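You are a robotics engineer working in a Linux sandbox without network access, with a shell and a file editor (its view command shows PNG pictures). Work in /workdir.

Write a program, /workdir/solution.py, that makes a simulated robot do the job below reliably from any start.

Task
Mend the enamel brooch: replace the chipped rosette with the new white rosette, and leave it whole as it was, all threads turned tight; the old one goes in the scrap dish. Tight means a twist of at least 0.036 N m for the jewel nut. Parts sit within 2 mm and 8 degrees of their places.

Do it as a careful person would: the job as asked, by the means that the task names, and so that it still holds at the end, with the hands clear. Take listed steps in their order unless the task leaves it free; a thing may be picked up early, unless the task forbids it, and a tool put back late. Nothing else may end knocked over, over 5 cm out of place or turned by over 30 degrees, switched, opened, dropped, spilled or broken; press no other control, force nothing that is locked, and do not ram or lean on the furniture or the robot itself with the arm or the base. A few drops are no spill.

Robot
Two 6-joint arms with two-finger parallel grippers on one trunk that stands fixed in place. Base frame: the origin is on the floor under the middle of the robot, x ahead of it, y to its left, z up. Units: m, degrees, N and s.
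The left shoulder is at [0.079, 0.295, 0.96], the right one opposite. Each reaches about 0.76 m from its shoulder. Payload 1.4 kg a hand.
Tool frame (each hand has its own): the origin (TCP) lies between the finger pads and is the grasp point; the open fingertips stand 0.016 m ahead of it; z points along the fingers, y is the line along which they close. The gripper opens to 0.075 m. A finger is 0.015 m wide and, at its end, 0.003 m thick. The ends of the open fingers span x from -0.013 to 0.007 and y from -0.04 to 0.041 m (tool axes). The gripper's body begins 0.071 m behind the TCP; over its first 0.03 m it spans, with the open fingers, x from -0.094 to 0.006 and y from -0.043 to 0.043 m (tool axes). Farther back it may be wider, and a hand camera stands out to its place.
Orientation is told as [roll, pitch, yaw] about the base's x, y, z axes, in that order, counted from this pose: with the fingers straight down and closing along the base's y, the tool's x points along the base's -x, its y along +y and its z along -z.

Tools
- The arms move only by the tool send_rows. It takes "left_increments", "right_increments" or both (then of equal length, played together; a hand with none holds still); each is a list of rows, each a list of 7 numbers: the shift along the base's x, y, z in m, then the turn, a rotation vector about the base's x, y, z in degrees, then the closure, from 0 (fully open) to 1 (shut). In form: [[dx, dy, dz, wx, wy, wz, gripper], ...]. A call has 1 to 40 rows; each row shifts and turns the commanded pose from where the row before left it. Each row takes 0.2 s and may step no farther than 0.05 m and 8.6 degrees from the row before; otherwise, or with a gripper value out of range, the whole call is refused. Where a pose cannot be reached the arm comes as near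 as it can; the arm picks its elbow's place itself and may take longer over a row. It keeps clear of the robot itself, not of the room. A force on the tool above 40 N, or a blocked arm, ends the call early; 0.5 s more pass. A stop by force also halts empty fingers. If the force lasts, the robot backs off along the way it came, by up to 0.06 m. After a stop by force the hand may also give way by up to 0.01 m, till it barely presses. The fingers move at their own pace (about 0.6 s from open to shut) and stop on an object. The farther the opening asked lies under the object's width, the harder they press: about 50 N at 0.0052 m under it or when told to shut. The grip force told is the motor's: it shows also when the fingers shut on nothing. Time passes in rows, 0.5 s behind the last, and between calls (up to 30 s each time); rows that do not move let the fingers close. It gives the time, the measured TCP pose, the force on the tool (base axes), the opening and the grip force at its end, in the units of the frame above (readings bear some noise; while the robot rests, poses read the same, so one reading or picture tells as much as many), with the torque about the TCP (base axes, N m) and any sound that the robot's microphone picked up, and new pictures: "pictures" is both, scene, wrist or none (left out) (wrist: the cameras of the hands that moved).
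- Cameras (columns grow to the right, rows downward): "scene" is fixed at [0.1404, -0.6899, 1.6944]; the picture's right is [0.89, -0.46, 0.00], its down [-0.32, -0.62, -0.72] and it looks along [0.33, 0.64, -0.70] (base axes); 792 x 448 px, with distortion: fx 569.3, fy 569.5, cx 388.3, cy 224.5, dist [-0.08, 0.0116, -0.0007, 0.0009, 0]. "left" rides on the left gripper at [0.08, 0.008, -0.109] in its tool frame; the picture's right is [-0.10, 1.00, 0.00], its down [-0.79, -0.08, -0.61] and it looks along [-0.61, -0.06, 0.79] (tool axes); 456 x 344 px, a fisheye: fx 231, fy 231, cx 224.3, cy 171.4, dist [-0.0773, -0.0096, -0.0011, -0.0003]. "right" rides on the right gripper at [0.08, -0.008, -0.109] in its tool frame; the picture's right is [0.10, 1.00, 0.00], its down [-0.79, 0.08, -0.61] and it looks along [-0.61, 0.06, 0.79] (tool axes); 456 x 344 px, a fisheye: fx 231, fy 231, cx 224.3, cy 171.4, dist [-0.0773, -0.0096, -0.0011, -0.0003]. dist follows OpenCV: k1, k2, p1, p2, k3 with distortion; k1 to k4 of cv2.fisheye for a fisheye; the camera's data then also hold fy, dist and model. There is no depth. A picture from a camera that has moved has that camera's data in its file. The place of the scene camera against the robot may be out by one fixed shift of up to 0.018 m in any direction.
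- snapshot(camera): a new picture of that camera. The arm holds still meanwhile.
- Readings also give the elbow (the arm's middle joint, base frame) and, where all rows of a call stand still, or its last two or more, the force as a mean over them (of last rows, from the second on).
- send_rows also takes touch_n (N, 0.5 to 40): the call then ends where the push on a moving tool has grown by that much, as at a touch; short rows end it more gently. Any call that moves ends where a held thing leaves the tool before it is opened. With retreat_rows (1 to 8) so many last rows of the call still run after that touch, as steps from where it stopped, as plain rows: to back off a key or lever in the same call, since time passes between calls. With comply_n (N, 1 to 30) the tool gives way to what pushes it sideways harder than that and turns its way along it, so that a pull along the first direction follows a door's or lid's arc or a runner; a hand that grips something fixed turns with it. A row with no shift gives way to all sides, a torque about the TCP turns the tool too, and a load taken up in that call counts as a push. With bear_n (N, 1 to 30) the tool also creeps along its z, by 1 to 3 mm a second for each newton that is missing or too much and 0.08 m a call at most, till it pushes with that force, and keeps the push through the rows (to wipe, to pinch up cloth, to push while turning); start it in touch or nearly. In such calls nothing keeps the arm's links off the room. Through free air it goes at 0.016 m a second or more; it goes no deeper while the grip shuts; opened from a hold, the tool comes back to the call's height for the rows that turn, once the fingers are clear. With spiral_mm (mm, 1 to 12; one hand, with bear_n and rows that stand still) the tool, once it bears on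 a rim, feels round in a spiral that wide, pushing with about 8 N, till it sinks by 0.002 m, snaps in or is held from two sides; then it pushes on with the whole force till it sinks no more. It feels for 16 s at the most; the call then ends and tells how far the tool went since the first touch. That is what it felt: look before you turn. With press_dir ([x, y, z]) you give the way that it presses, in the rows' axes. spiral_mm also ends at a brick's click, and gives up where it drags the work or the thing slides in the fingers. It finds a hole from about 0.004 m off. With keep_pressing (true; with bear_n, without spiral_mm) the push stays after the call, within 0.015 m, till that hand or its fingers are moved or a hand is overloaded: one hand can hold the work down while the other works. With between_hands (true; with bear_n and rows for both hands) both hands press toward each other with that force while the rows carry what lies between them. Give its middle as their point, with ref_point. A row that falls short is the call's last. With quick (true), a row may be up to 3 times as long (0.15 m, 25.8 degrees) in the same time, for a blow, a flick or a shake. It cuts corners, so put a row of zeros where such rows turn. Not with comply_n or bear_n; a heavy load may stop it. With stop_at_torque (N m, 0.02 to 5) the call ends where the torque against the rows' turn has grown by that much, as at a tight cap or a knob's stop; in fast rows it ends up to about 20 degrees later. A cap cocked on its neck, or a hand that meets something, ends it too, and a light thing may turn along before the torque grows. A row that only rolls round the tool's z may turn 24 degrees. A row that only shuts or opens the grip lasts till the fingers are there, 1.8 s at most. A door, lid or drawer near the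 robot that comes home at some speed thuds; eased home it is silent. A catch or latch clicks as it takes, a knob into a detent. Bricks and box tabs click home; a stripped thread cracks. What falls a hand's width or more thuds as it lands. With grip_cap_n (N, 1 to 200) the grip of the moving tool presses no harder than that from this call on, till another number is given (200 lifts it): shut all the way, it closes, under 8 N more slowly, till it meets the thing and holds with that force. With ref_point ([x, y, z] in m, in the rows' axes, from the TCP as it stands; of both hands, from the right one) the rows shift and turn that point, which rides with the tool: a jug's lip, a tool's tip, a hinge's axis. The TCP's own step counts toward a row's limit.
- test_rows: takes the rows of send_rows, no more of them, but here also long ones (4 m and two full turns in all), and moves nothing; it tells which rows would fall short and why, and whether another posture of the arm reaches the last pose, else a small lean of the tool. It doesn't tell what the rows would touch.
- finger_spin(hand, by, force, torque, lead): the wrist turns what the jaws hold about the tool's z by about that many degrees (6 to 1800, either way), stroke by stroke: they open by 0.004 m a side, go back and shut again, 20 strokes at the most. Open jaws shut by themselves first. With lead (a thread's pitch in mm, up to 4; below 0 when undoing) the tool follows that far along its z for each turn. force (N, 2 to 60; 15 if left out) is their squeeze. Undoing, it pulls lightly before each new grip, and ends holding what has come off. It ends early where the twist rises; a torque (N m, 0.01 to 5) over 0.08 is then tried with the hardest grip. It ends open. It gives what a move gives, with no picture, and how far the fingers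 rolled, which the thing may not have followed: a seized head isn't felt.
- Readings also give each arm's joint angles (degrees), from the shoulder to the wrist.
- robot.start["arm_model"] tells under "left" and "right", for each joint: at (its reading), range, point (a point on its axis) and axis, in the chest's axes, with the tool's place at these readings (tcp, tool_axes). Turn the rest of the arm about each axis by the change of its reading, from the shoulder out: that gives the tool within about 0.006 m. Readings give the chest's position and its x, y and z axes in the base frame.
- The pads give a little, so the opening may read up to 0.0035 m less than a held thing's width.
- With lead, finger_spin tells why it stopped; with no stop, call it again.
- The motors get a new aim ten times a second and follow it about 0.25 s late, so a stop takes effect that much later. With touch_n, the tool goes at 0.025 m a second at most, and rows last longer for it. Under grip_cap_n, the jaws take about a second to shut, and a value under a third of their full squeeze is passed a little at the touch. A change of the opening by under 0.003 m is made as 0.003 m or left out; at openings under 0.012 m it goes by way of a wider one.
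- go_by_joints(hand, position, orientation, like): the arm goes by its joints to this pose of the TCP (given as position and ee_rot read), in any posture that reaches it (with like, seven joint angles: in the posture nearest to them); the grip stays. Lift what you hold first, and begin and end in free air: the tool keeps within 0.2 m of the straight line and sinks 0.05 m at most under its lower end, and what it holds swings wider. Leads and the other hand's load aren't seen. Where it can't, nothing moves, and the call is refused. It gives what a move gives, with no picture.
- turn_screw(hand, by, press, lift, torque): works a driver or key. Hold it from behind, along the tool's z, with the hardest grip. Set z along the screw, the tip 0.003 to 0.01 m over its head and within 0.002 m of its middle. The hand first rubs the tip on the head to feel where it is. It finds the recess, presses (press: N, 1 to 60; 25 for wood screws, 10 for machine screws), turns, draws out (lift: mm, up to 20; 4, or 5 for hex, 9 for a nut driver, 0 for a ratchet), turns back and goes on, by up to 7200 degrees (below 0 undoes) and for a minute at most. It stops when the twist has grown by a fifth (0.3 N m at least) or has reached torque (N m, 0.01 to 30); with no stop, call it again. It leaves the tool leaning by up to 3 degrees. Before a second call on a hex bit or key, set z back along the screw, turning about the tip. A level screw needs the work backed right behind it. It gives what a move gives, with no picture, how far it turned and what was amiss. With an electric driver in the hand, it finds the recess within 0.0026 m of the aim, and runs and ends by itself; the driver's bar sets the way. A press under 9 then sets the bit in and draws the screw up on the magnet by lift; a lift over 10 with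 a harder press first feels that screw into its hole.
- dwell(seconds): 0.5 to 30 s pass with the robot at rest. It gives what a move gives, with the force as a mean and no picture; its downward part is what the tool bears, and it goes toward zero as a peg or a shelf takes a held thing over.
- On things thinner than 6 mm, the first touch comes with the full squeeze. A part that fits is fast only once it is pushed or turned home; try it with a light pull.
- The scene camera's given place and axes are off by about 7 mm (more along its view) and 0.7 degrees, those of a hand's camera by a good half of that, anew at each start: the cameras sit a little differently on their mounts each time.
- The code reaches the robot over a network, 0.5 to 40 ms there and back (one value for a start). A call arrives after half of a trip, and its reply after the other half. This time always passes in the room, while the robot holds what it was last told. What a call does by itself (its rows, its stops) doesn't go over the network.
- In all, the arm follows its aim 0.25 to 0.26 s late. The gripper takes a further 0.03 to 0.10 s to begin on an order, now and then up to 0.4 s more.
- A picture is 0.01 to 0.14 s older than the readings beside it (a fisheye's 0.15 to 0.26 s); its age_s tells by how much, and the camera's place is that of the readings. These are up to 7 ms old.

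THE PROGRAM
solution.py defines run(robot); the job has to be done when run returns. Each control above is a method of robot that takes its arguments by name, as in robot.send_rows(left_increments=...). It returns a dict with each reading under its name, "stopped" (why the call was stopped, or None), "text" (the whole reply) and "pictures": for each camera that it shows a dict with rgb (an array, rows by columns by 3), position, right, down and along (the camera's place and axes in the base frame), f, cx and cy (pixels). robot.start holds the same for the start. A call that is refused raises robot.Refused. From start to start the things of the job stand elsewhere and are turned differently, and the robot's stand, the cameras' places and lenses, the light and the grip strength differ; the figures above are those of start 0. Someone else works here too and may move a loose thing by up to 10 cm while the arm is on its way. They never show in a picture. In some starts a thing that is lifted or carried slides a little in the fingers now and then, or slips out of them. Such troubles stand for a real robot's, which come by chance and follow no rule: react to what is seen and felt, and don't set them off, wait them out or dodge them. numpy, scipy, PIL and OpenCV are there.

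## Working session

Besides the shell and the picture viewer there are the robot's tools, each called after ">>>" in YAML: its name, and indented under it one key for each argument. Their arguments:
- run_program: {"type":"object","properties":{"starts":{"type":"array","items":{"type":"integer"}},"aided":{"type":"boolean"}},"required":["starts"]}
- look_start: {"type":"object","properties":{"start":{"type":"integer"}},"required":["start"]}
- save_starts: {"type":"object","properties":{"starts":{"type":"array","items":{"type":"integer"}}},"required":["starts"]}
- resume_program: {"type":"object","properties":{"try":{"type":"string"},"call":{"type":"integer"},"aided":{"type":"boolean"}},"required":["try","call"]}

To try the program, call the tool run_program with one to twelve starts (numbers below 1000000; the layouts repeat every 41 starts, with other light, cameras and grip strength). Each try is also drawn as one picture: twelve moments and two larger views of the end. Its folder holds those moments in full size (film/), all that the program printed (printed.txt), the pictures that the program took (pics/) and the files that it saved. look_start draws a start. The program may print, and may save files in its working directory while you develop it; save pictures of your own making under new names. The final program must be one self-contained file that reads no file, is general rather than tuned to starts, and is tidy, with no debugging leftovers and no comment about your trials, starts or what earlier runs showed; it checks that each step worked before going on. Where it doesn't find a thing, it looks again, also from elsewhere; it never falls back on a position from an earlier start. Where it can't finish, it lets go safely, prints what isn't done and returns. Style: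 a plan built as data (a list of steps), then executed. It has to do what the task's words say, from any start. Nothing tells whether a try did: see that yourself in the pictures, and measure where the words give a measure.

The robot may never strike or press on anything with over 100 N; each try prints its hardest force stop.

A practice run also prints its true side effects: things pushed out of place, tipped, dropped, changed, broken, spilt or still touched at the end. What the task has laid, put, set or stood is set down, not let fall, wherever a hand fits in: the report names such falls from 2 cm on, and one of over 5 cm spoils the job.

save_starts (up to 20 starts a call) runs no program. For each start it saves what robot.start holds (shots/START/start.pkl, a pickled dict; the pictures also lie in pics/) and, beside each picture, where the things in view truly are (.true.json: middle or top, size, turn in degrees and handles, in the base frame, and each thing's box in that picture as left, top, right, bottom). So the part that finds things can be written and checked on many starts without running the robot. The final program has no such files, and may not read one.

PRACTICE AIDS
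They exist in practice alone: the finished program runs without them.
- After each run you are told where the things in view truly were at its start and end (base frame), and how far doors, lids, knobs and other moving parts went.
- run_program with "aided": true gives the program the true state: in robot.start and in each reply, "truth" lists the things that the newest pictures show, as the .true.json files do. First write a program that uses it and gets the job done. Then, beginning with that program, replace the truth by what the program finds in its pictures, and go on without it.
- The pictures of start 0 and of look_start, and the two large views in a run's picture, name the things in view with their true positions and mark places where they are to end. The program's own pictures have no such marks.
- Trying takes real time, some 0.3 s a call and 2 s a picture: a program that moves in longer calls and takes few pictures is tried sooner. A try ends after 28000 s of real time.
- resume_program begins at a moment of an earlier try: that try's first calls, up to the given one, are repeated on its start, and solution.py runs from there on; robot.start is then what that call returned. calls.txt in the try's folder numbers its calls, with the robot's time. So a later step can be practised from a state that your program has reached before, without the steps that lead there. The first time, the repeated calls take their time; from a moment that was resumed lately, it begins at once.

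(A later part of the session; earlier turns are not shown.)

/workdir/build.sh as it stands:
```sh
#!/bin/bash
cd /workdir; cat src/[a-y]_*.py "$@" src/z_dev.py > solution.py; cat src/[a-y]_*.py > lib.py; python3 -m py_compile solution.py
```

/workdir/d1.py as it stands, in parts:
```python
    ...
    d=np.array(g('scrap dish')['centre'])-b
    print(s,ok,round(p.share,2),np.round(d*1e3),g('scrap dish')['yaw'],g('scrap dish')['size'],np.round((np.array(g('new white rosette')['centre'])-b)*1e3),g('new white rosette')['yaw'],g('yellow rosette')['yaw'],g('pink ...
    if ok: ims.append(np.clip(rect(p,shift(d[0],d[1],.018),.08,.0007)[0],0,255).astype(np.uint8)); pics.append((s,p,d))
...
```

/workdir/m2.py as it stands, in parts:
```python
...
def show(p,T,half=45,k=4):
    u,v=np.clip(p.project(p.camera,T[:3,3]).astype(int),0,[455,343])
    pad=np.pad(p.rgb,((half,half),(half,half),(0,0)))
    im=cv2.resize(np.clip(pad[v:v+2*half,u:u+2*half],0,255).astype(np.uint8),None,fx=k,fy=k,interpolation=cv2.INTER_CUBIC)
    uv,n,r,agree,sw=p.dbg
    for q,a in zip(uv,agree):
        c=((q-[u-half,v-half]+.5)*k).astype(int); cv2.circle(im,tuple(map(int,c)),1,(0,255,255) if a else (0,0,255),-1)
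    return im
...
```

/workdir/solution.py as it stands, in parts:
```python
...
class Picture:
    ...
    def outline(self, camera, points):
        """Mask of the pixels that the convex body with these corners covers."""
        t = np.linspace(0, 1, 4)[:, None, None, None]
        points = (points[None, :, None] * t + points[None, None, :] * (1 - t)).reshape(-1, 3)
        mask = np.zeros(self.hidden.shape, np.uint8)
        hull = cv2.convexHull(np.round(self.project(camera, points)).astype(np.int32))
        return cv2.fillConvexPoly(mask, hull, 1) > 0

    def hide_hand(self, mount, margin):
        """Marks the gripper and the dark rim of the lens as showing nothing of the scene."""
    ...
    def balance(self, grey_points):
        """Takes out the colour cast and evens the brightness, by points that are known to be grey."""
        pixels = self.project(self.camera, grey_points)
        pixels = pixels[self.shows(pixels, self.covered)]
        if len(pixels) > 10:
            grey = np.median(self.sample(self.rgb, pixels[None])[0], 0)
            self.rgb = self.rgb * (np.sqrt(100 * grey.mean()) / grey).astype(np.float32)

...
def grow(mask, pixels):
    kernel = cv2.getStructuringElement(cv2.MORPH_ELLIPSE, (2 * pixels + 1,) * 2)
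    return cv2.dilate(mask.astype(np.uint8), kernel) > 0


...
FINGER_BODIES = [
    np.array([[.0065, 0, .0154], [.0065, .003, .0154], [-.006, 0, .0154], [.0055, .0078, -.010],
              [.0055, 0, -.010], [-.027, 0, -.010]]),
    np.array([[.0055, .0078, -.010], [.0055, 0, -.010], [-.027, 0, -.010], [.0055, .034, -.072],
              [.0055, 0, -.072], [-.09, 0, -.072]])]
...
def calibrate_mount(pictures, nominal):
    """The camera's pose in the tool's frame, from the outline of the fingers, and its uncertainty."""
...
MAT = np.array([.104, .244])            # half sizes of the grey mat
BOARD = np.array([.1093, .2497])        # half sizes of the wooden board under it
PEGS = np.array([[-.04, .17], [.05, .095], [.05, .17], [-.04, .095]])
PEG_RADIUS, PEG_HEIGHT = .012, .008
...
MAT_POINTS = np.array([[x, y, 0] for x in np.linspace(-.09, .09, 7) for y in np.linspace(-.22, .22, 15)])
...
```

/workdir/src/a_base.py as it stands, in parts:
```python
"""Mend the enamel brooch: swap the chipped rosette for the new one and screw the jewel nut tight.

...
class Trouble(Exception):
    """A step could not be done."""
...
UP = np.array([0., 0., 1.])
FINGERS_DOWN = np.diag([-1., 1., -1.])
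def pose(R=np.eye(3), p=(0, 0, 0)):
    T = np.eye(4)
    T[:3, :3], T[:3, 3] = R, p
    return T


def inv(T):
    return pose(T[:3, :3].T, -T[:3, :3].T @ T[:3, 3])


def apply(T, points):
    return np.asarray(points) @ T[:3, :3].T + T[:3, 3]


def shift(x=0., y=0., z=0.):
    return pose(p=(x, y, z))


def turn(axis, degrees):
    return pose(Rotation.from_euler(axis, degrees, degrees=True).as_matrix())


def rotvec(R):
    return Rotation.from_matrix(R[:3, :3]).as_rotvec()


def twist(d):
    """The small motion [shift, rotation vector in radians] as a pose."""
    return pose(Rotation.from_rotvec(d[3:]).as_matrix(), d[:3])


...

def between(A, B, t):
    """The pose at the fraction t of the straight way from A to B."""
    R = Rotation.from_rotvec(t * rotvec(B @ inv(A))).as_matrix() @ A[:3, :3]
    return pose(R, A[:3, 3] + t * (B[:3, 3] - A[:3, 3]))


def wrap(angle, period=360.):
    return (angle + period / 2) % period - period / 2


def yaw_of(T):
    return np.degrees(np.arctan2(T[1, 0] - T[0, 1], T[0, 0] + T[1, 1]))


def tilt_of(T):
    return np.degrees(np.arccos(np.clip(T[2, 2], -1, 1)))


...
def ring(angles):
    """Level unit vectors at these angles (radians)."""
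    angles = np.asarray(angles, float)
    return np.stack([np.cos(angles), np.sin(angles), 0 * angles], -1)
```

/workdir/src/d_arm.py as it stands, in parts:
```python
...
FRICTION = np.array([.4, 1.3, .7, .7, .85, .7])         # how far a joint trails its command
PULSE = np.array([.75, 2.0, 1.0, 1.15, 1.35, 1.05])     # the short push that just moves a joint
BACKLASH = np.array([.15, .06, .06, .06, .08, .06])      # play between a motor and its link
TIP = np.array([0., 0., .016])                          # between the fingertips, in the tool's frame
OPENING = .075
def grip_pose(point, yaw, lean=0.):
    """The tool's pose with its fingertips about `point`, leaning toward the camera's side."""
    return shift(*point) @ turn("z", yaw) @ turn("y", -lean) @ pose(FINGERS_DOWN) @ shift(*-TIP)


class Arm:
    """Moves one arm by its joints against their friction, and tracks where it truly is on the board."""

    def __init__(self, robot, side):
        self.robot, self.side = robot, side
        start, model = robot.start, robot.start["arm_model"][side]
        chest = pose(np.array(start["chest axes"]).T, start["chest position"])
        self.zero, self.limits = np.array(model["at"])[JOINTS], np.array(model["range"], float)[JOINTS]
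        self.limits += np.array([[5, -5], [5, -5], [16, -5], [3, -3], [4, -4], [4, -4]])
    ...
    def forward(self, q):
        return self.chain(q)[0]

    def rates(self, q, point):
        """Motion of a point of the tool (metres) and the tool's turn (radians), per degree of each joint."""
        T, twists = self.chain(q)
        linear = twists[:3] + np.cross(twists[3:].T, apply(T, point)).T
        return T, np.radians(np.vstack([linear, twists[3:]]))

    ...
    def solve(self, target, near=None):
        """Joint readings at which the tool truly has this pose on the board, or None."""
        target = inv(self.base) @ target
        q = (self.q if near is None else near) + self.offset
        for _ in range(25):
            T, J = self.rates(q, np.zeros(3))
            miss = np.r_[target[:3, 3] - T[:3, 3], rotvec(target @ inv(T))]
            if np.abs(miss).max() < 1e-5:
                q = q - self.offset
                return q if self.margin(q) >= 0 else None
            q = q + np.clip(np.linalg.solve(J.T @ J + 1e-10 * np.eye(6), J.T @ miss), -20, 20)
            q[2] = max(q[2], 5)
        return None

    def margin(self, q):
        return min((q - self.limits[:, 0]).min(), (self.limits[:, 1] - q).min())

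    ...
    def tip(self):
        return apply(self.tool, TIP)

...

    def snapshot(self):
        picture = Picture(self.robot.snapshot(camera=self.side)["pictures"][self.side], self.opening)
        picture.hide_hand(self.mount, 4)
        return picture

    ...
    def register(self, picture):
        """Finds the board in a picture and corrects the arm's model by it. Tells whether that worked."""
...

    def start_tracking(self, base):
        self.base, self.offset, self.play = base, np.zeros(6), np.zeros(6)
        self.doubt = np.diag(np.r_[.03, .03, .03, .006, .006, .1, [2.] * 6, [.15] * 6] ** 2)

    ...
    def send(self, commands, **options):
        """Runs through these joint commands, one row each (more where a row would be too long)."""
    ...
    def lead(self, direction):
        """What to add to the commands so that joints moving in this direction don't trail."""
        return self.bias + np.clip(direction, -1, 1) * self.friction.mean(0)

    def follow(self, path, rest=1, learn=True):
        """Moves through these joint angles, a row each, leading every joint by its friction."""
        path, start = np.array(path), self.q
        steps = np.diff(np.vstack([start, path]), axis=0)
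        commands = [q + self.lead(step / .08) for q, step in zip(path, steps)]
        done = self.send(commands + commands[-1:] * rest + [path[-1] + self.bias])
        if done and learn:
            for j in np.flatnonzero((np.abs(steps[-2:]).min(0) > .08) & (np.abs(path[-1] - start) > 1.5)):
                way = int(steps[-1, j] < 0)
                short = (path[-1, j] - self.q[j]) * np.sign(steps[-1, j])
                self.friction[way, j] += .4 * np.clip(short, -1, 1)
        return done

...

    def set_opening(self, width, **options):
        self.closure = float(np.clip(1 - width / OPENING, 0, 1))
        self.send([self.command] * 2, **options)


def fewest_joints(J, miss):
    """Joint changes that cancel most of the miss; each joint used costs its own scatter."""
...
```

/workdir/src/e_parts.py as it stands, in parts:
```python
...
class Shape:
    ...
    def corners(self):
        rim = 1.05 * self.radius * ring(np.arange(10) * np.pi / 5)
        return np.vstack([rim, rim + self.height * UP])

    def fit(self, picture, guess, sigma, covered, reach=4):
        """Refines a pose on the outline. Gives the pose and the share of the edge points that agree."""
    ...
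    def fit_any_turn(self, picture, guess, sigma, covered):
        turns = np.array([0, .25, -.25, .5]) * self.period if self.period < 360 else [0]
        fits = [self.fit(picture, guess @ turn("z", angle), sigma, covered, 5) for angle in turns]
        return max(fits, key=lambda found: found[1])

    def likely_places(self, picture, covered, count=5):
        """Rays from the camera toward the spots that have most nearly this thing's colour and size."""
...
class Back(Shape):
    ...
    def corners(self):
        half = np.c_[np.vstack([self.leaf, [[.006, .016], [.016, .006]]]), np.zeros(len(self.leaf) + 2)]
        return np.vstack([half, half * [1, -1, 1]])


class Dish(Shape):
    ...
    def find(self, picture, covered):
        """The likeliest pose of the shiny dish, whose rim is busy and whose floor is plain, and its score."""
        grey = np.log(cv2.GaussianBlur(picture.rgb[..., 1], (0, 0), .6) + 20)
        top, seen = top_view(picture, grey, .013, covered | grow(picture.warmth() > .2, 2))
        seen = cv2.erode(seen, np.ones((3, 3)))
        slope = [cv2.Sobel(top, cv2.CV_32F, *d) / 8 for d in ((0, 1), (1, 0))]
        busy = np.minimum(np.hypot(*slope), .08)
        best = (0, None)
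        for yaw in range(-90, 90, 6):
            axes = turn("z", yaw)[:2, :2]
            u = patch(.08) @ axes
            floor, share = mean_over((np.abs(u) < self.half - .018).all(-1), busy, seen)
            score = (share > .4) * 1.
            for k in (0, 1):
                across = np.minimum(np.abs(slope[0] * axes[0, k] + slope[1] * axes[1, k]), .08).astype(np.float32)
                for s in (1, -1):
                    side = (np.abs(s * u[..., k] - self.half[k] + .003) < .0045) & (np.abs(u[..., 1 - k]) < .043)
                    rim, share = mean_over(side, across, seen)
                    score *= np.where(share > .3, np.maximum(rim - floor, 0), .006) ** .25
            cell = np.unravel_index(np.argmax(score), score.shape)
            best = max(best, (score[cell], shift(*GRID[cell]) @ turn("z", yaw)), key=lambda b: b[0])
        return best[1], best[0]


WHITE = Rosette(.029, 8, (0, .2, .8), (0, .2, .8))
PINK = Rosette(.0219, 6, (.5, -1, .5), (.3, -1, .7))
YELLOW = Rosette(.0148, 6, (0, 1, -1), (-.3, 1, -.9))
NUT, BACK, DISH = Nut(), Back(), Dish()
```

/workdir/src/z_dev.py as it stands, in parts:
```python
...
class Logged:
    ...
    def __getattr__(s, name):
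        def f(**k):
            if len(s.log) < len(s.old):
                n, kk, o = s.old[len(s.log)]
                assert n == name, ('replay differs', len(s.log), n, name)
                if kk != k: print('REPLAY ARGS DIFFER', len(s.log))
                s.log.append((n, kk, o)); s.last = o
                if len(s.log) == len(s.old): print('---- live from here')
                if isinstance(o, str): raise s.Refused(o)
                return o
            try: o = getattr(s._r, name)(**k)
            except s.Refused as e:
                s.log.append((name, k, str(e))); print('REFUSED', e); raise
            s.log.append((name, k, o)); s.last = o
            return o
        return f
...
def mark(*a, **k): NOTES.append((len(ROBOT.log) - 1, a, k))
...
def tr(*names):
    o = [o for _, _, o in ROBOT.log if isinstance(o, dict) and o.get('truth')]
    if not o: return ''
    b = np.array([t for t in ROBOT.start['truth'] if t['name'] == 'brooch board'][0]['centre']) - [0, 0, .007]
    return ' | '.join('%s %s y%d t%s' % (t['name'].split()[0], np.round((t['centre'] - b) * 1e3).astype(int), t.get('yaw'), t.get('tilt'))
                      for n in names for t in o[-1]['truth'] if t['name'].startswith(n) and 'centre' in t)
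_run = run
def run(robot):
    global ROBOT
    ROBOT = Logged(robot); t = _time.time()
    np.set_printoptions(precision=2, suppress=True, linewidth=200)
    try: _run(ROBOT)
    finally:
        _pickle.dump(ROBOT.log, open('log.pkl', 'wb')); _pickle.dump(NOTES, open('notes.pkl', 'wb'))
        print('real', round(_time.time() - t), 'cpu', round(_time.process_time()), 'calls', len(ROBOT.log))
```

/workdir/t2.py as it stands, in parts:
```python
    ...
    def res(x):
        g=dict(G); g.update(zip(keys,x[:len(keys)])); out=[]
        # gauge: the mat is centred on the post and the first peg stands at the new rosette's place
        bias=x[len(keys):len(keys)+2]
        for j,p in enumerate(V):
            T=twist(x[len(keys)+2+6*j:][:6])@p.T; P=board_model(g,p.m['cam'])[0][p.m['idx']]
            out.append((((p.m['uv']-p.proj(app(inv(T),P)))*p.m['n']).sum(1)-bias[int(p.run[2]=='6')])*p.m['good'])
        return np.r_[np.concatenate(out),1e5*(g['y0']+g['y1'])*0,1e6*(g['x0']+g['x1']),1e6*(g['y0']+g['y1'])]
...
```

```bash
cd /workdir; sed -i 's/top_view(picture, grey, .013,/top_view(picture, grey, .009,/' src/e_parts.py; python3 - <<'E'
s=open('/workdir/src/a_base.py').read()
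a=s.index('def between'); b=s.index('def wrap')
s=s[:a]+s[b:]
open('/workdir/src/a_base.py','w').write(s)

s=open('/workdir/src/d_arm.py').read()
s=s.replace('''class Arm:''','''def hand_yaw(tool):
    return yaw_of(tool @ pose(FINGERS_DOWN))


class Arm:''')
s=s.replace('''                q = q - self.offset
                return''','''                q = q - self.offset
                q[5] = wrap(q[5])
                return''')
s=s.replace('''    def margin(self, q):''','''    def heading(self, point):
        """The direction in which the arm stretches out to a point of the board."""
        x, y, _ = point - apply(self.base, self.pivots[0])
        return np.degrees(np.arctan2(y, x))

    def ease(self, targets):
        """How many degrees the joints keep from their limits at these poses; negative if one is out of reach."""
        q, least = self.q, np.inf
        for target in targets:
            q = self.solve(target, q)
            if q is None:
                return -1.
            least = min(least, q[2] - self.limits[2, 0], 3 * self.margin(q))
        return least

    def margin(self, q):''')
s=s.replace('''    def snapshot(self):''','''    def jostled(self):
        """Allows for the loose board having been shifted by the hand."""
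        self.doubt = self.doubt + np.diag(np.r_[.001, .001, 0, 0, 0, .008, np.zeros(12)] ** 2)

    def snapshot(self):''')
a=s.index('    def follow(self'); b=s.index('    def set_opening')
s=s[:a]+'''    def follow(self, path, free=True, **options):
        """Moves through these joint angles, a row each, leading every joint by its friction."""
        path, start = np.array(path), self.q
        steps = np.diff(np.vstack([start, path]), axis=0)
        commands = [q + self.lead(step / .08) for q, step in zip(path, steps)]
        done = self.send(commands + [commands[-1], path[-1] + self.bias], **options)
        if done and free:
            for j in np.flatnonzero((np.abs(steps[-2:]).min(0) > .08) & (np.abs(path[-1] - start) > 1.5)):
                short = (path[-1, j] - self.q[j]) * np.sign(steps[-1, j])
                self.friction[int(steps[-1, j] < 0), j] += .4 * np.clip(short, -1, 1)
            self.friction = np.clip(self.friction, .2 * FRICTION, 2 * FRICTION)
        return done

    def line(self, target, speed=.02, point=TIP):
        """Joint angles that take a point of the tool straight to where the target pose has it, or None."""
        start = self.base @ self.forward(self.q + self.offset)
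        a, b = apply(start, point), apply(target, point)
        ahead = self.heading((a + b) / 2)
        spin = wrap(hand_yaw(target) - ahead) - wrap(hand_yaw(start) - ahead)
        rest = rotvec(inv(turn("z", spin) @ start) @ target)
        count = int(1.25 * max(np.linalg.norm(b - a) / speed, (abs(spin) + np.degrees(np.linalg.norm(rest))) / 6.5)) + 2
        path, q = [], self.q
        for t in np.arange(1, count + 1) / count:
            t -= .1 * np.sin(2 * np.pi * t)
            R = (turn("z", t * spin) @ start @ twist(np.r_[0, 0, 0, t * rest]))[:3, :3]
            q = self.solve(pose(R, a + t * (b - a) - R @ point), q)
            if q is None:
                return None
            path.append(q)
        return path

    def go(self, target, speed=.02, free=True, point=TIP, **options):
        path = self.line(target, speed, point)
        if path is None:
            end = self.solve(target)
            if end is None:
                raise Trouble("the place is out of the arm's reach")
            path = np.linspace(self.q, end, int(np.abs(end - self.q).max() / 5) + 4)[1:]
        return self.follow(path, free, **options)

    def nudge(self, change, free=True, harder=0.):
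        """Turns joints by small angles with one short push each. Tells which of them stuck."""
        active, way = np.abs(change) > .035, (change < 0).astype(int)
        start, joints = self.q, np.arange(6)
        push = np.sign(change) * (self.pulse[way, joints] + 1.25 * np.abs(change) + harder)
        rest = start + change * active + self.bias
        self.send([np.where(active, start + self.bias + push, rest), rest])
        stuck = active & (np.abs(self.q - start) < np.maximum(.04, .25 * np.abs(change)))
        if free:
            short = np.clip((change - (self.q - start)) * np.sign(change), -.5, .35)
            self.pulse[way, joints] += active * (.7 * short + .05 * stuck)
            self.pulse = np.clip(self.pulse, .3 * PULSE, 2.2 * PULSE)
        return stuck

    def miss(self, target, point=TIP):
        """Shift of a point of the tool, and turn of the tool, that are still needed."""
        tool = self.tool
        return np.r_[apply(target, point) - apply(tool, point), np.degrees(rotvec(target @ inv(tool)))]

    def is_near(self, target, across, height, angle=1.5, point=TIP):
        miss = np.abs(self.miss(target, point))
        return np.hypot(*miss[:2]) < across and miss[2] < height and miss[3:].max() < angle

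    def creep(self, target, across, height, angle=1., point=TIP, free=True, stride=.004, tries=6):
        """Nudges the tool to the target, a short stride up or down at a time. Gives up where it is blocked."""
        tolerance = np.array([across, across, height, angle, angle, angle])
        harder, stalls = np.zeros(6), 0
        for _ in range(tries + int(abs(self.miss(target, point)[2]) / stride * 1.5)):
            if self.is_near(target, across, height, angle, point):
                return True
            miss = self.miss(target, point)
            miss[2] = np.clip(miss[2], -stride * (np.hypot(*miss[:2]) < across + .0015), stride)
            J = self.rates(self.q + self.offset, point)[1]
            J = np.vstack([self.base[:3, :3] @ J[:3], np.degrees(self.base[:3, :3] @ J[3:])])
            change = fewest_joints(J / tolerance[:, None], miss / tolerance)
            slack = np.clip(self.play + np.sign(change) * BACKLASH, -2 * BACKLASH, 2 * BACKLASH)
            before = self.tip[2]
            stuck = self.nudge(np.clip(change + slack * (slack * change > 0), -2, 2), free, harder)
            if not free:
                harder = np.minimum((harder + .15 * PULSE) * stuck, .4 * PULSE)
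                stalls = (stalls + 1) * (miss[2] < -height and self.tip[2] - before > .3 * miss[2])
                if stalls == 3:
                    break
        return False

'''+s[b:]
open('/workdir/src/d_arm.py','w').write(s)
E
cat > src/f_job.py <<'E'
# ---------------------------------------------------------------- the job

SEAT = .027                 # height of the brooch's disc, on which the stack lies
POST = .022                 # length of the post above the disc
TURNS = 6                   # of the nut on its thread
PITCH = .0006
SAFE = .072                 # fingertips at this height clear everything on the board
SQUEEZE = 15.               # newtons; at this grip the nut slips in the fingers once it is well tight
FINGER_HALF_WIDTH = .0065
LEANS = (0, 6, 10, 14, 18)

LYING = np.array([.002, .002, .0002, .5, .5, 6])        # how far a pose may be from where it was last seen
IN_HAND = np.array([.002, .002, .0003, 1, 1, 8])
LIFTED = np.array([.002, .002, .004, 3, 3, 6])


class Slipped(Trouble):
    """The thing has left the fingers or slid in them."""


class Thing:
    def __init__(self, name, shape, level=None):
        self.name, self.shape = name, shape
        self.level = level              # its place in the brooch's stack
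        self.pose = None                # on the board, as last seen
        self.on_post = False
        self.angle = None               # of its petals on the finished brooch

    @property
    def place(self):
        return self.pose[:3, 3]


def level(T):
    return shift(*T[:3, 3]) @ turn("z", yaw_of(T))


def finger_points(opening):
    """Points all over both fingers, in the tool's frame."""
    t = np.linspace(0, 1, 6)[:, None, None, None]
    points = np.vstack([(b[None, :, None] * t + b[None, None, :] * (1 - t)).reshape(-1, 3) for b in FINGER_BODIES])
    points = np.unique(points, axis=0) + [0, opening / 2, 0]
    return np.vstack([points, points * [1, -1, 1]])


class Mender:
    def __init__(self, robot):
        self.robot, self.arm = robot, None
        self.things = {thing.name: thing for thing in (
            Thing("back", BACK), Thing("chipped rosette", WHITE, 0), Thing("new rosette", WHITE, 0),
            Thing("pink rosette", PINK, 1), Thing("yellow rosette", YELLOW, 2), Thing("jewel nut", NUT, 3),
            Thing("dish", DISH))}
        self.back, self.nut, self.dish = (self.things[name] for name in ("back", "jewel nut", "dish"))
        self.held = self.grasp = self.in_hand = None    # the thing, its pose in the tool when taken, and now
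        self.picture = None
        self.sink = .002

    # -- seeing

    def cover(self, over=-1., but=None):
        """Pixels of the last picture that are covered by things higher than `over`."""
        mask = np.zeros(self.picture.hidden.shape, bool)
        for thing in self.things.values():
            T = self.arm.tool @ self.in_hand if thing is self.held else thing.pose
            if T is not None and thing is not but and T[2, 3] > over:
                mask |= self.picture.outline(self.arm.tool @ self.arm.mount, apply(T, thing.shape.corners()))
        return grow(mask, 1)

    def look(self, may_leave=False):
        """Takes a picture and updates the hand's pose, the brooch and what is held. Tells if the board showed."""
        picture = self.picture = self.arm.snapshot()
        picture.covered = self.cover()
        found = self.arm.register(picture)
        if not found:
            self.arm.jostled()
            found = self.arm.register(picture)
        log_look(self, found)
        if not found and may_leave:
            return self.find_board()
        picture.balance(MAT_POINTS)
        if self.held:
            self.see_held()
        if found and self.back.pose is not None:
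            self.see_brooch()
        return found

    def see(self, thing, sigma=LYING, guess=None):
        """Where a thing shows close to where it was, or None."""
        guess = thing.pose if guess is None else guess
        covered = self.cover(guess[2, 3] + .002 * (thing is not self.back) - .001, thing)
        T, share = thing.shape.fit(self.picture, guess, sigma, covered)
        log_fit(self, thing, T, share)
        return T if share > .55 else None

    def follow_up(self, thing):
        T = self.see(thing)
        if T is not None:
            thing.pose = shift(*T[:2, 3], thing.place[2]) @ turn("z", yaw_of(T))
        return T is not None

    def see_brooch(self):
        if self.follow_up(self.back):
            for thing in self.things.values():
                if thing.on_post:
                    thing.pose[:2, 3] = self.back.place[:2]

    def see_held(self):
        tool = self.arm.tool
        T = self.see(self.held, IN_HAND, tool @ self.grasp)
        if T is not None:
            self.in_hand = inv(tool) @ T
        self.held.pose = tool @ self.in_hand

    def search(self, thing):
        """Looks for a thing anywhere in the last picture."""
        picture, shape, last = self.picture, thing.shape, thing.pose
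        covered, eye = self.cover(but=thing), picture.camera[:3, 3]
        if shape is DISH:
            T, score = DISH.find(picture, covered)
            log_fit(self, thing, T, score)
            thing.pose = T if score > .02 else last
            return score > .02
        best = (None, .7)
        for ray in shape.likely_places(picture, covered):
            for z in {self.support(eye + ray), 0}:
                guess = shift(*(eye + ray * (z + shape.face - eye[2]) / ray[2])[:2], z)
                found = shape.fit_any_turn(picture, guess, np.array([.004, .004, .0003, 1, 1, 12]), covered)
                if abs(self.support(found[0][:3, 3]) - z) < .001:
                    best = max(best, found, key=lambda f: f[1])
        if best[0] is None:
            return False
        yaw = 0 if last is None else yaw_of(last)
        thing.pose = shift(*best[0][:3, 3]) @ turn("z", yaw + wrap(yaw_of(best[0]) - yaw, shape.period))
        log_fit(self, thing, thing.pose, best[1])
        return True

    def support(self, point):
        """The height of what a small thing at this place lies on."""
        if np.linalg.norm(PEGS - point[:2], axis=1).min() < PEG_RADIUS:
            return PEG_HEIGHT
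        if self.dish.pose is not None and (np.abs(apply(inv(self.dish.pose), point)[:2]) < DISH.half).all():
            return DISH.floor
        return 0. if (np.abs(point[:2]) < BOARD).all() else -.009

    def lookouts(self, near=(0, 0)):
        """Poses from which the board is seen well, the one nearest to a place first."""
        spots = [(min(near[0], 0) - .03, .7 * near[1], .11), (-.05, 0, .16), (-.05, .1, .13), (-.05, -.1, .13)]
        for spot in map(np.array, spots):
            for lean in (0, 10, 20, 30):
                target = grip_pose(spot, self.arm.heading(spot) / 2, lean)
                if self.arm.ease([target]) > 5:
                    yield target
                    break

    def find_board(self):
        """Finds the board anew from above."""
        for target in self.lookouts():
            self.travel(target)
            picture = self.picture = self.arm.snapshot()
            if self.arm.relocate(picture):
                picture.balance(MAT_POINTS)
                return True
        raise Trouble("the brooch board is not to be seen")

    def find(self, thing):
        """Makes sure where a loose thing is, looking from several places if need be."""
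        near = (0, 0) if thing.pose is None else thing.place[:2]
        for target in [None, *self.lookouts(near)]:
            if target is not None:
                self.travel(target)
                self.look(may_leave=True)
            if thing.pose is not None and thing.shape is not DISH and self.follow_up(thing) or self.search(thing):
                return
        raise Trouble(f"the {thing.name} is not to be seen")

    # -- moving

    def check_grip(self):
        if self.held and self.arm.opening < 1.5 * self.held.shape.radius:
            name, self.held = self.held.name, None
            raise Slipped(f"the {name} slipped out of the fingers")

    def travel(self, target):
        """Goes to a pose, over the top of everything unless it is straight above or below."""
        arm = self.arm
        here, there = arm.tip, apply(target, TIP)
        if np.linalg.norm((there - here)[:2]) > .008 or abs(wrap(hand_yaw(target) - hand_yaw(arm.tool))) > 10:
            if here[2] < SAFE - .006:
                arm.go(shift(z=SAFE - here[2]) @ arm.tool, .012)
            if there[2] < SAFE - .006:
                arm.go(shift(z=SAFE - there[2]) @ target)
                self.check_grip()
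                self.look(may_leave=True)
        arm.go(target, .02 if there[2] > SAFE - .006 else .008)
        self.check_grip()

    def align(self, goal, across, height, watch=None, point=TIP, rounds=6, free=True):
        """Looks and nudges in turn until the tool is at goal(), which follows what the pictures show."""
        for _ in range(rounds):
            self.look()
            if watch and not self.follow_up(watch) and not watch.on_post:
                return False
            log_align(self, goal(), point)
            if self.arm.is_near(goal(), across, height, point=point):
                return True
            self.arm.creep(goal(), .7 * across, .7 * height, point=point, free=free, tries=4)
            self.check_grip()
        return self.arm.is_near(goal(), 2 * across, 2 * height, 3, point)

    def grip_at(self, T, yaw, lean, above=.0012):
        """The tool's pose for gripping a thing at T, with the fingers' lowest corner just above its foot."""
        return grip_pose(T[:3, 3] + UP * (above + self.sink + FINGER_HALF_WIDTH * np.sin(np.radians(lean))), yaw, lean)

    def room(self, tool, opening, but):
        """How far the fingers at this pose keep from the other things on the board."""
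        points = apply(tool, finger_points(opening))
        posts = [(peg, PEG_RADIUS, PEG_HEIGHT) for peg in PEGS if np.linalg.norm(peg - but.place[:2]) > PEG_RADIUS]
        posts += [(t.place[:2], t.shape.radius, t.place[2] + t.shape.height) for t in self.things.values()
                  if t.pose is not None and t not in (but, self.back, self.dish, self.held)]
        posts += [((0, 0), .034, SEAT), ((0, 0), .003, SEAT + POST), ((-.029, .019), .013, SEAT),
                  ((-.029, -.019), .013, SEAT)]
        gaps = [np.maximum(np.linalg.norm(points[:, :2] - middle, axis=1) - radius, points[:, 2] - top)
                for middle, radius, top in posts]
        in_dish = apply(inv(self.dish.pose), points)
        gaps.append(np.maximum(np.abs((np.abs(in_dish[:, :2]) - DISH.half + .003).max(1)) - .003,
                               in_dish[:, 2] - DISH.height))
        return np.min(gaps)

    def span(self, thing):
        """The opening with which the fingers go round a thing."""
        return min(2 * thing.shape.radius + .016, OPENING)

    def choose_grip(self, thing, goal=None):
        """Hand yaw and lean for taking a thing between two petals each side, and for bringing it to a goal."""
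        shape, choices = thing.shape, []
        step, first = (15, 0) if shape is NUT else (shape.period, yaw_of(thing.pose) + shape.period / 2 - 90)
        for yaw in wrap(first + np.arange(0, 360, step)):
            for lean in LEANS:
                tool = self.grip_at(thing.pose, yaw, lean)
                tools = [tool] + ([] if goal is None else [goal @ inv(thing.pose) @ tool])
                ease = self.arm.ease(tools + [shift(z=.04) @ t for t in tools])
                if ease > 3:
                    room = 1 if thing.on_post else self.room(tool, self.span(thing), thing)
                    awry = sum(abs(wrap(hand_yaw(t) - self.arm.heading(t[:3, 3]) / 2)) for t in tools) / len(tools)
                    choices.append((lean + awry / 5 + max(20 - ease, 0) + max(.006 - room, 0) * 6000, yaw, lean))
        if not choices:
            raise Trouble(f"the {thing.name} is out of the arm's reach")
        return min(choices)[1:]

    def close_on(self, thing, squeeze=SQUEEZE):
        self.arm.shut(squeeze)
        self.arm.jostled()
        if not 1.65 * thing.shape.radius < self.arm.opening < 2 * thing.shape.radius + .002:
            self.arm.set_opening(self.span(thing))
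            raise Slipped(f"the fingers missed the {thing.name}")

    def hold(self, thing):
        """Notes how the thing, which still stands on its support, sits between the shut fingers."""
        self.look()
        T = self.see(thing, LYING * [1, 1, 1, 1, 1, 2])
        T = thing.pose if T is None else shift(*T[:2, 3], thing.place[2]) @ turn("z", yaw_of(T))
        self.held, thing.on_post = thing, False
        self.grasp = self.in_hand = inv(self.arm.tool) @ T

    def take(self, thing, goal=None):
        """Grips a thing and lifts it clear."""
        arm = self.arm
        if not thing.on_post:
            self.find(thing)
        yaw, lean = self.choose_grip(thing, goal)
        log("take", thing.name, yaw, lean)
        yaw -= yaw_of(thing.pose) * (thing.shape is not NUT)

        def grip():
            return self.grip_at(thing.pose, yaw + yaw_of(thing.pose) * (thing.shape is not NUT), lean)

        hover = shift(z=thing.shape.height + .008)
        self.rise()
        arm.set_opening(self.span(thing))
        self.travel(shift(z=.004) @ hover @ grip())
        if not self.align(lambda: hover @ grip(), .002, .003, thing):
            raise Slipped(f"the {thing.name} is not where it was")
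        arm.creep(shift(z=.002) @ grip(), .001, .001)
        if not self.align(grip, .0008, .0006, thing):
            raise Slipped(f"the fingers did not get round the {thing.name}")
        threaded = thing.on_post
        self.close_on(thing)
        self.hold(thing)
        if threaded:
            self.slide_to(SEAT + POST + .004)
        self.rise()

    def rise(self):
        if self.arm.tip[2] < SAFE - .006:
            self.arm.go(shift(z=SAFE - self.arm.tip[2]) @ self.arm.tool, .008)
        self.check_grip()

    def carrying(self, T):
        """The tool's pose at which the held thing is at T."""
        return T @ inv(self.in_hand)

    def over_post(self, z, aside=(0, 0)):
        """The pose of the held thing on the post's axis at this height, turned as it is now."""
        return shift(*(self.back.place[:2] + aside), z) @ turn("z", yaw_of(self.held.pose))

    def slide_to(self, z):
        """Slides the held thing along the post in short stretches, keeping it centred."""
        arm, point = self.arm, self.in_hand[:3, 3]
        for _ in range(8):
            now = self.held.place[2]
            if abs(z - now) < .0008 or now > z > SEAT + POST:
                break
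            arm.creep(self.carrying(self.over_post(now + np.clip(z - now, -.008, .008))), .0007, .0006,
                      point=point, free=False, stride=.003, tries=3)
            self.check_grip()
            arm.jostled()
            self.look()
            log("slide", self.held.place * 1e3)
        return self.held.place[2]

    def release(self):
        thing, self.held = self.held, None
        self.arm.set_opening(min(self.arm.opening + .012, OPENING))
        self.arm.jostled()
        return thing

    def set_down(self, T):
        """Lowers the held thing to the pose T until it stands, and lets go."""
        arm, point = self.arm, self.in_hand[:3, 3]
        self.travel(shift(z=.016) @ self.carrying(T))
        self.align(lambda: shift(z=.006) @ self.carrying(T), .002, .002, point=point)
        arm.creep(shift(z=-.0005) @ self.carrying(T), .002, .0006, point=point, free=False, stride=.003, tries=3)
        self.check_grip()
        self.look()
        thing = self.release()
        thing.pose = shift(*thing.place[:2], self.support(thing.place)) @ turn("z", yaw_of(thing.pose))
        self.rise()
        self.look(may_leave=True)

    def free_spot(self):
        """A pose on the mat for the held thing, with room for the fingers and within easy reach."""
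        thing, choices = self.held, []
        for x in np.arange(-.075, .03, .015):
            for y in np.arange(-.18, .181, .015):
                spot = shift(x, y, 0) @ turn("z", yaw_of(thing.pose))
                tool = self.carrying(spot)
                room = min(self.room(tool, self.span(thing), thing), self.gap_round(spot, thing))
                if room > .004:
                    choices.append((np.hypot(x, y) + 6 * max(.018 - room, 0), len(choices), spot))
        best = (np.inf, None)
        for cost, _, spot in sorted(choices):
            if cost < best[0]:
                ease = self.arm.ease([self.carrying(spot), shift(z=SAFE) @ self.carrying(spot)])
                best = min(best, (cost + .005 * max(20 - ease, 0) if ease > 3 else np.inf, spot), key=lambda b: b[0])
        if best[1] is None:
            raise Trouble(f"there is no free spot for the {thing.name}")
        return best[1]

    def gap_round(self, T, thing):
        """How far a thing at T keeps from all others."""
        discs = [(peg, PEG_RADIUS) for peg in PEGS] + [((0, 0), .034), ((-.029, .019), .013), ((-.029, -.019), .013)]
        discs += [(t.place[:2], t.shape.radius + .004) for t in self.things.values()
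                  if t.pose is not None and t not in (thing, self.back, self.dish)]
        gaps = [np.linalg.norm(T[:2, 3] - middle) - radius for middle, radius in discs]
        gaps.append((np.abs(apply(inv(self.dish.pose), T[:3, 3])[:2]) - DISH.half).max())
        gaps.append((MAT - np.abs(T[:2, 3])).min() + .008)
        return min(gaps) - thing.shape.radius

    # -- the nut

    def stroke_range(self):
        """The lean and the two hand yaws between which the nut is turned."""
        middle = self.arm.heading(self.nut.place)
        for lean, half in ((10, 90), (10, 75), (13, 75), (16, 70), (19, 60), (22, 45)):
            yaws = middle + np.linspace(-half, half, 5)
            if self.arm.ease([self.grip_at(self.nut.pose, yaw, lean) for yaw in yaws]) > 12:
                return lean, middle - half, middle + half
        raise Trouble("the nut is out of the arm's reach")

    def grip_nut(self, yaw, lean, squeeze=SQUEEZE):
        """Swings the open fingers round the nut to this yaw and shuts them on it."""
        def grip():
            return self.grip_at(self.nut.pose, yaw, lean)

        arm = self.arm
        arm.set_opening(.036)
        if np.linalg.norm(arm.miss(grip())[:3]) < .006:
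            arm.go(grip(), free=False)
        else:
            self.travel(shift(z=.02) @ grip())
            self.align(lambda: shift(z=.014) @ grip(), .002, .003)
        if not self.align(grip, .0008, .0008):
            raise Slipped("the fingers did not get round the nut")
        self.close_on(self.nut, squeeze)

    def turn_nut(self, to_yaw, rise=0., **options):
        """Turns the gripped nut about the post up to this hand yaw. Gives the angle gone."""
        arm, axis = self.arm, shift(*self.back.place)
        before = hand_yaw(arm.tool)
        ahead = arm.heading(self.back.place)
        angle = wrap(to_yaw - ahead) - wrap(before - ahead)
        target = shift(z=rise) @ axis @ turn("z", angle) @ inv(axis) @ arm.tool
        arm.go(target, free=False, point=apply(inv(arm.tool), self.nut.place), **options)
        arm.jostled()
        gone = wrap(hand_yaw(arm.tool) - ahead) - wrap(before - ahead)
        log_turn(self, angle, gone)
        self.nut.pose = shift(z=PITCH * gone / 360) @ self.nut.pose
        return gone

    def comes_off(self):
        """Pulls the gripped nut up a little and tells whether the brooch stayed behind."""
        arm, start = self.arm, self.arm.tool
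        arm.creep(shift(z=.004) @ start, .001, .0008, free=False, stride=.002, tries=3)
        self.look()
        rosette = self.things["pink rosette"]
        lifted = self.see(rosette, LIFTED, shift(z=.002) @ rosette.pose)
        risen = (arm.tool - start)[2, 3]
        log("pull", risen * 1e3, None if lifted is None else (lifted[:3, 3] - rosette.place) * 1e3)
        if lifted is not None and lifted[2, 3] - rosette.place[2] < risen / 2:
            return True
        arm.creep(shift(z=-.0005) @ start, .001, .0006, free=False, stride=.003, tries=3)
        return False

    # -- the steps

    def survey(self):
        """Finds the board, chooses the nearer arm, and measures the camera, the brooch and the loose things."""
        arms = [Arm(self.robot, side) for side in ("left", "right")]
        for seer in arms[::-1]:
            seer.finger_pictures[0].hide_hand(seer.mount, 8)
            if seer.find_board(seer.finger_pictures[0]):
                break
        else:
            raise Trouble("the brooch board is not to be seen")
        board = inv(seer.base)
        arm, idle = sorted(arms, key=lambda a: np.linalg.norm(a.pivots[0] - board[:3, 3]))
        idle.park()
        self.arm = arm
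        arm.start_tracking(inv(board))
        arm.go(next(t for t in self.lookouts() if t[2, 3] > .15))
        arm.calibrate()
        self.find_board()
        self.back.pose = shift(z=SEAT)
        stack = [thing for thing in self.things.values() if thing.level is not None and "new" not in thing.name]
        for thing in stack:
            thing.pose, thing.on_post = shift(z=SEAT + thing.level * WHITE.height), True
        for name in ("dish", "new rosette"):
            self.find(self.things[name])
        lean = next(lean for lean in LEANS if arm.ease([grip_pose(SAFE * UP, 0, lean)]) > 10)
        arm.set_opening(.03)
        self.travel(grip_pose([0, 0, .09], 0, lean))
        arm.calibrate()
        arm.set_opening(.05)
        self.travel(grip_pose([0, 0, SAFE], 0, lean))
        arm.calibrate()
        self.look(may_leave=True)
        if not self.follow_up(self.back):
            raise Trouble("the brooch is not in its holder")
        for thing in stack[:3]:
            T, share = thing.shape.fit_any_turn(self.picture, thing.pose, LYING * [.3, .3, 1, 1, 1, 2],
                                                self.cover(thing.place[2] + .001))
            log_fit(self, thing, T, share)
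            if share < .5:
                raise Trouble(f"the {thing.name} is not to be seen on the brooch")
            thing.pose = thing.pose @ turn("z", yaw_of(T))
            thing.angle = yaw_of(T) - yaw_of(self.back.pose)
        self.things["new rosette"].angle = self.things["chipped rosette"].angle

    def unscrew(self, name):
        lean, low, high = self.stroke_range()
        log("strokes", lean, low, high)
        turned = 0.
        while turned < 360 * (TURNS + 3):
            left = 360 * TURNS + 60 - turned
            start = low if left > 1.6 * (high - low) or left < high - low else high - (left - .8 * (high - low))
            self.grip_nut(start, lean, SQUEEZE if turned else 2 * SQUEEZE)
            last = left < high - low
            if last:
                self.hold(self.nut)
            turned += self.turn_nut(high, .0005 * last)
            if last and self.comes_off():
                return self.rise()
            self.held, self.nut.on_post = None, True
        raise Trouble("the nut does not come off")

    def lay_aside(self, name):
        thing = self.things[name]
        if self.held is not thing:
            self.take(thing)
        self.set_down(self.free_spot())
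        self.find(thing)

    def scrap(self, name):
        thing = self.things[name]
        if self.held is not thing:
            self.take(thing)
        for _ in range(3):
            was = self.dish.place.copy()
            self.travel(shift(z=SAFE) @ self.carrying(self.dish_spot()))
            self.look(may_leave=True)
            self.find(self.dish)
            if np.linalg.norm(self.dish.place - was) < .012:
                break
        self.set_down(self.dish_spot())
        self.find(thing)
        if self.support(thing.place) != DISH.floor:
            raise Slipped(f"the {name} is not in the dish")

    def dish_spot(self):
        """The pose for the held rosette in the dish, tilted no more than the arm's reach demands."""
        thing, choices = self.held, []
        ahead = self.arm.heading(self.dish.place)
        for tilt in range(0, 31, 5):
            for yaw in range(-180, 180, 15):
                lift = DISH.floor + (thing.shape.radius + .003) * np.sin(np.radians(tilt))
                spot = shift(*self.dish.place[:2], lift) @ turn("z", ahead) @ turn("y", -tilt) @ turn("z", yaw)
                tool = self.carrying(spot)
                ease = self.arm.ease([tool, shift(z=SAFE) @ tool])
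                if ease > 3:
                    room = self.room(tool, self.arm.opening + .008, thing)
                    awry = abs(wrap(hand_yaw(tool) - ahead / 2))
                    cost = tilt + awry / 10 + max(12 - ease, 0) + max(.008 - room, 0) * 3000
                    choices.append((cost, len(choices), spot, tilt, hand_yaw(tool), ease, room))
        if not choices:
            raise Trouble("the dish is out of the arm's reach")
        log("dish spot", min(choices)[3:])
        return min(choices)[2]

    def meet_post(self, yaw, depth):
        """Brings the held thing's hole over the post and lowers it until the post is `depth` inside."""
        arm, top = self.arm, SEAT + POST
        self.travel(self.carrying(shift(*self.back.place[:2], top + .02) @ turn("z", yaw)))
        for aside in [(0, 0), (0, 0), *(.0011 * ring(np.radians([0, 180, 90, 270]))[:, :2]),
                      *(.002 * ring(np.radians([0, 180, 60, 240, 120, 300]))[:, :2])]:
            def over(z):
                return self.carrying(shift(*(self.back.place[:2] + aside), z) @ turn("z", yaw))

            point = self.in_hand[:3, 3]
            self.align(lambda: over(top + .002), .0005, .001, point=point)
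            log("over post", aside)
            arm.creep(over(top - depth - .001), .0006, .0006, point=point, free=False, stride=.003, tries=2)
            self.check_grip()
            self.look()
            log("pushed", self.held.place * 1e3)
            if self.held.place[2] < top - depth / 2 - .0003:
                return
            arm.creep(over(top + .002), .001, .001, point=point, free=False)
        raise Slipped(f"the {self.held.name} does not go on the post")

    def thread_on(self, name):
        thing, seat = self.things[name], SEAT + self.things[name].level * WHITE.height
        self.find(thing)
        yaw = yaw_of(thing.pose) + wrap(thing.angle + thing.level * 1.5 + 1 - yaw_of(thing.pose), thing.shape.period)
        if self.held is not thing:
            self.take(thing, shift(z=seat) @ turn("z", yaw))
        self.meet_post(yaw, .003)
        z = self.slide_to(seat)
        self.release()
        thing.pose, thing.on_post = shift(*self.back.place[:2], seat) @ turn("z", yaw_of(thing.pose)), True
        self.rise()
        self.look(may_leave=True)
        if not self.follow_up(thing):
            raise Trouble(f"the {name} does not sit on the brooch")

    def screw_on(self, name):
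        nut, seat = self.nut, SEAT + 3 * WHITE.height
        self.take(nut, shift(z=seat) @ turn("z", yaw_of(nut.pose)))
        self.meet_post(yaw_of(nut.pose), .0016)
        lean, low, high = self.stroke_range()
        turned = self.turn_nut(hand_yaw(self.arm.tool) - 60, -.001)
        self.look()
        log("first turn", self.held.place * 1e3)
        if self.comes_off():
            raise Trouble("the nut does not take")
        self.release()
        nut.pose, nut.on_post = shift(*self.back.place[:2], seat + TURNS * PITCH), True
        while turned > -360 * (TURNS + .6):
            self.grip_nut(high, lean)
            turned += self.turn_nut(low, -.0005)
            log("turned", turned)
        self.arm.set_opening(.036)

    def withdraw(self):
        self.rise()
        self.look()
        for thing in self.things.values():
            if thing.on_post:
                self.follow_up(thing)
        self.arm.go(shift(z=.08) @ self.arm.tool)


PLAN = [
    (Mender.survey,),
    (Mender.unscrew, "jewel nut"),
    (Mender.lay_aside, "jewel nut"),
    (Mender.lay_aside, "yellow rosette"),
    (Mender.lay_aside, "pink rosette"),
    (Mender.scrap, "chipped rosette"),
    (Mender.thread_on, "new rosette"),
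    (Mender.thread_on, "pink rosette"),
    (Mender.thread_on, "yellow rosette"),
    (Mender.screw_on, "jewel nut"),
    (Mender.withdraw,),
]


def run(robot):
    mender = Mender(robot)
    for step, *arguments in PLAN:
        log("=====", step.__name__, *arguments)
        step(mender, *arguments)
E
python3 - <<'E'
s=open('/workdir/src/d_arm.py').read()
s=s.replace('''    def start_tracking(self, base):''','''    def relocate(self, picture):
        """Finds the board near where it was or, failing that, anywhere; the arm's own errors stay known."""
        known = self.base, self.offset, self.play, self.doubt
        self.doubt = self.doubt + np.diag(np.r_[.02, .02, 0, 0, 0, .1, np.zeros(12)] ** 2)
        if self.register(picture) and picture.share > .65 or self.find_board(picture):
            return True
        self.base, self.offset, self.play, self.doubt = known
        return False

    def calibrate(self):
        """Measures the camera's place on the hand again, with one more picture of the fingers."""
        self.finger_pictures.append(self.snapshot())
        self.mount, u = calibrate_mount(self.finger_pictures, self.nominal_mount)
        self.doubt = self.doubt + np.diag(np.r_[np.zeros(6), [.3] * 6, np.zeros(6)] ** 2)
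        log("mount", (self.mount - self.nominal_mount)[:3, 3] * 1e3, u * 1e3)

    def start_tracking(self, base):''')
s=s.replace('''    def set_opening(self, width, **options):
        self.closure = float(np.clip(1 - width / OPENING, 0, 1))
        self.send([self.command] * 2, **options)
''','''    def set_opening(self, width):
        self.closure = float(np.clip(1 - width / OPENING, 0, 1))
        if abs(width - self.opening) > .002:
            self.send([self.command] * 2)

    def shut(self, squeeze):
        self.closure = 1.
        self.send([self.command] * 4, grip_cap_n=squeeze)

    def park(self):
        """Moves the hand out of the other arm's way."""
        self.base, self.offset, self.play = np.eye(4), np.zeros(6), np.zeros(6)
        self.go(grip_pose([.27, 1.05 * self.pivots[0, 1], self.tip[2]], 0))
''')
open('/workdir/src/d_arm.py','w').write(s)
s=open('/workdir/src/z_dev.py').read()
s=s.replace("_run = run\n",'''def log(*a):
    if 'ROBOT' in globals(): print(len(ROBOT.log) - 1, *[np.round(x, 2) if isinstance(x, (float, tuple)) else x for x in a], '\\n      ' + tr(*WATCH) if a[0] in ('=====', 'pushed', 'slide', 'pull', 'over post', 'turned', 'first turn') and tr(*WATCH) else '')
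WATCH = ('jewel', 'yellow', 'pink', 'chipped', 'new', 'brooch back', 'brooch board')
def log_look(m, ok):
    a, p = m.arm, m.picture
    mark('look', camera=p.camera, mount=a.mount, tag='', things={k: None if t.pose is None else t.pose.copy() for k, t in m.things.items()}, held=m.held and m.held.name)
    log('look', ok, '%.2f' % p.share, 'tip', a.tip * 1e3, 'tilt %.1f yaw %.1f open %.1f' % (180 - tilt_of(a.tool), hand_yaw(a.tool), a.opening * 1e3), 'jump', p.jump[:3] * 1e3 if ok else '')
def log_fit(m, t, T, share):
    if T is not None: log('     fit', t.name, T[:3, 3] * 1e3, 'yaw %.1f tilt %.1f share %.2f' % (yaw_of(T), tilt_of(T), share), *(('in hand', (apply(inv(m.arm.tool), T[:3, 3]) - TIP) * 1e3) if t is m.held else ()))
def log_align(m, T, point): log('     miss', m.arm.miss(T, point) * [1e3, 1e3, 1e3, 1, 1, 1])
def log_turn(m, angle, gone):
    a = m.arm; r = a.reading; s = a.side
    log('TURN %.1f gone %.1f' % (angle, gone), 'tip', a.tip * 1e3, 'F', np.array(r[s + '_ft_force']), 'T', np.array(r[s + '_wrist_torque']), 'open %.1f grip %.1f' % (a.opening * 1e3, r[s + '_grip_force']), 'cmd-q', a.command - a.bias - a.q, r['stopped'])
_run = run
''')
s=s.replace("""    try: _run(ROBOT)
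""","""    try: _run(ROBOT)
    except Until: pass
""")
s=s.replace("            s.log.append((name, k, o)); s.last = o\n            return o","            if o.get('stopped'): print('STOPPED', o['stopped'])\n            for l in o['text'].split('\\n'):\n                if l and not l.startswith(('left', 'right', 'chest', 'time', 'picture')) and name != 'snapshot': print('   TEXT', len(s.log), l[:200])\n            s.log.append((name, k, o)); s.last = o\n            return o")
open('/workdir/src/z_dev.py','w').write(s)
E
./build.sh && wc -l solution.py
```

```text
1574 solution.py
```

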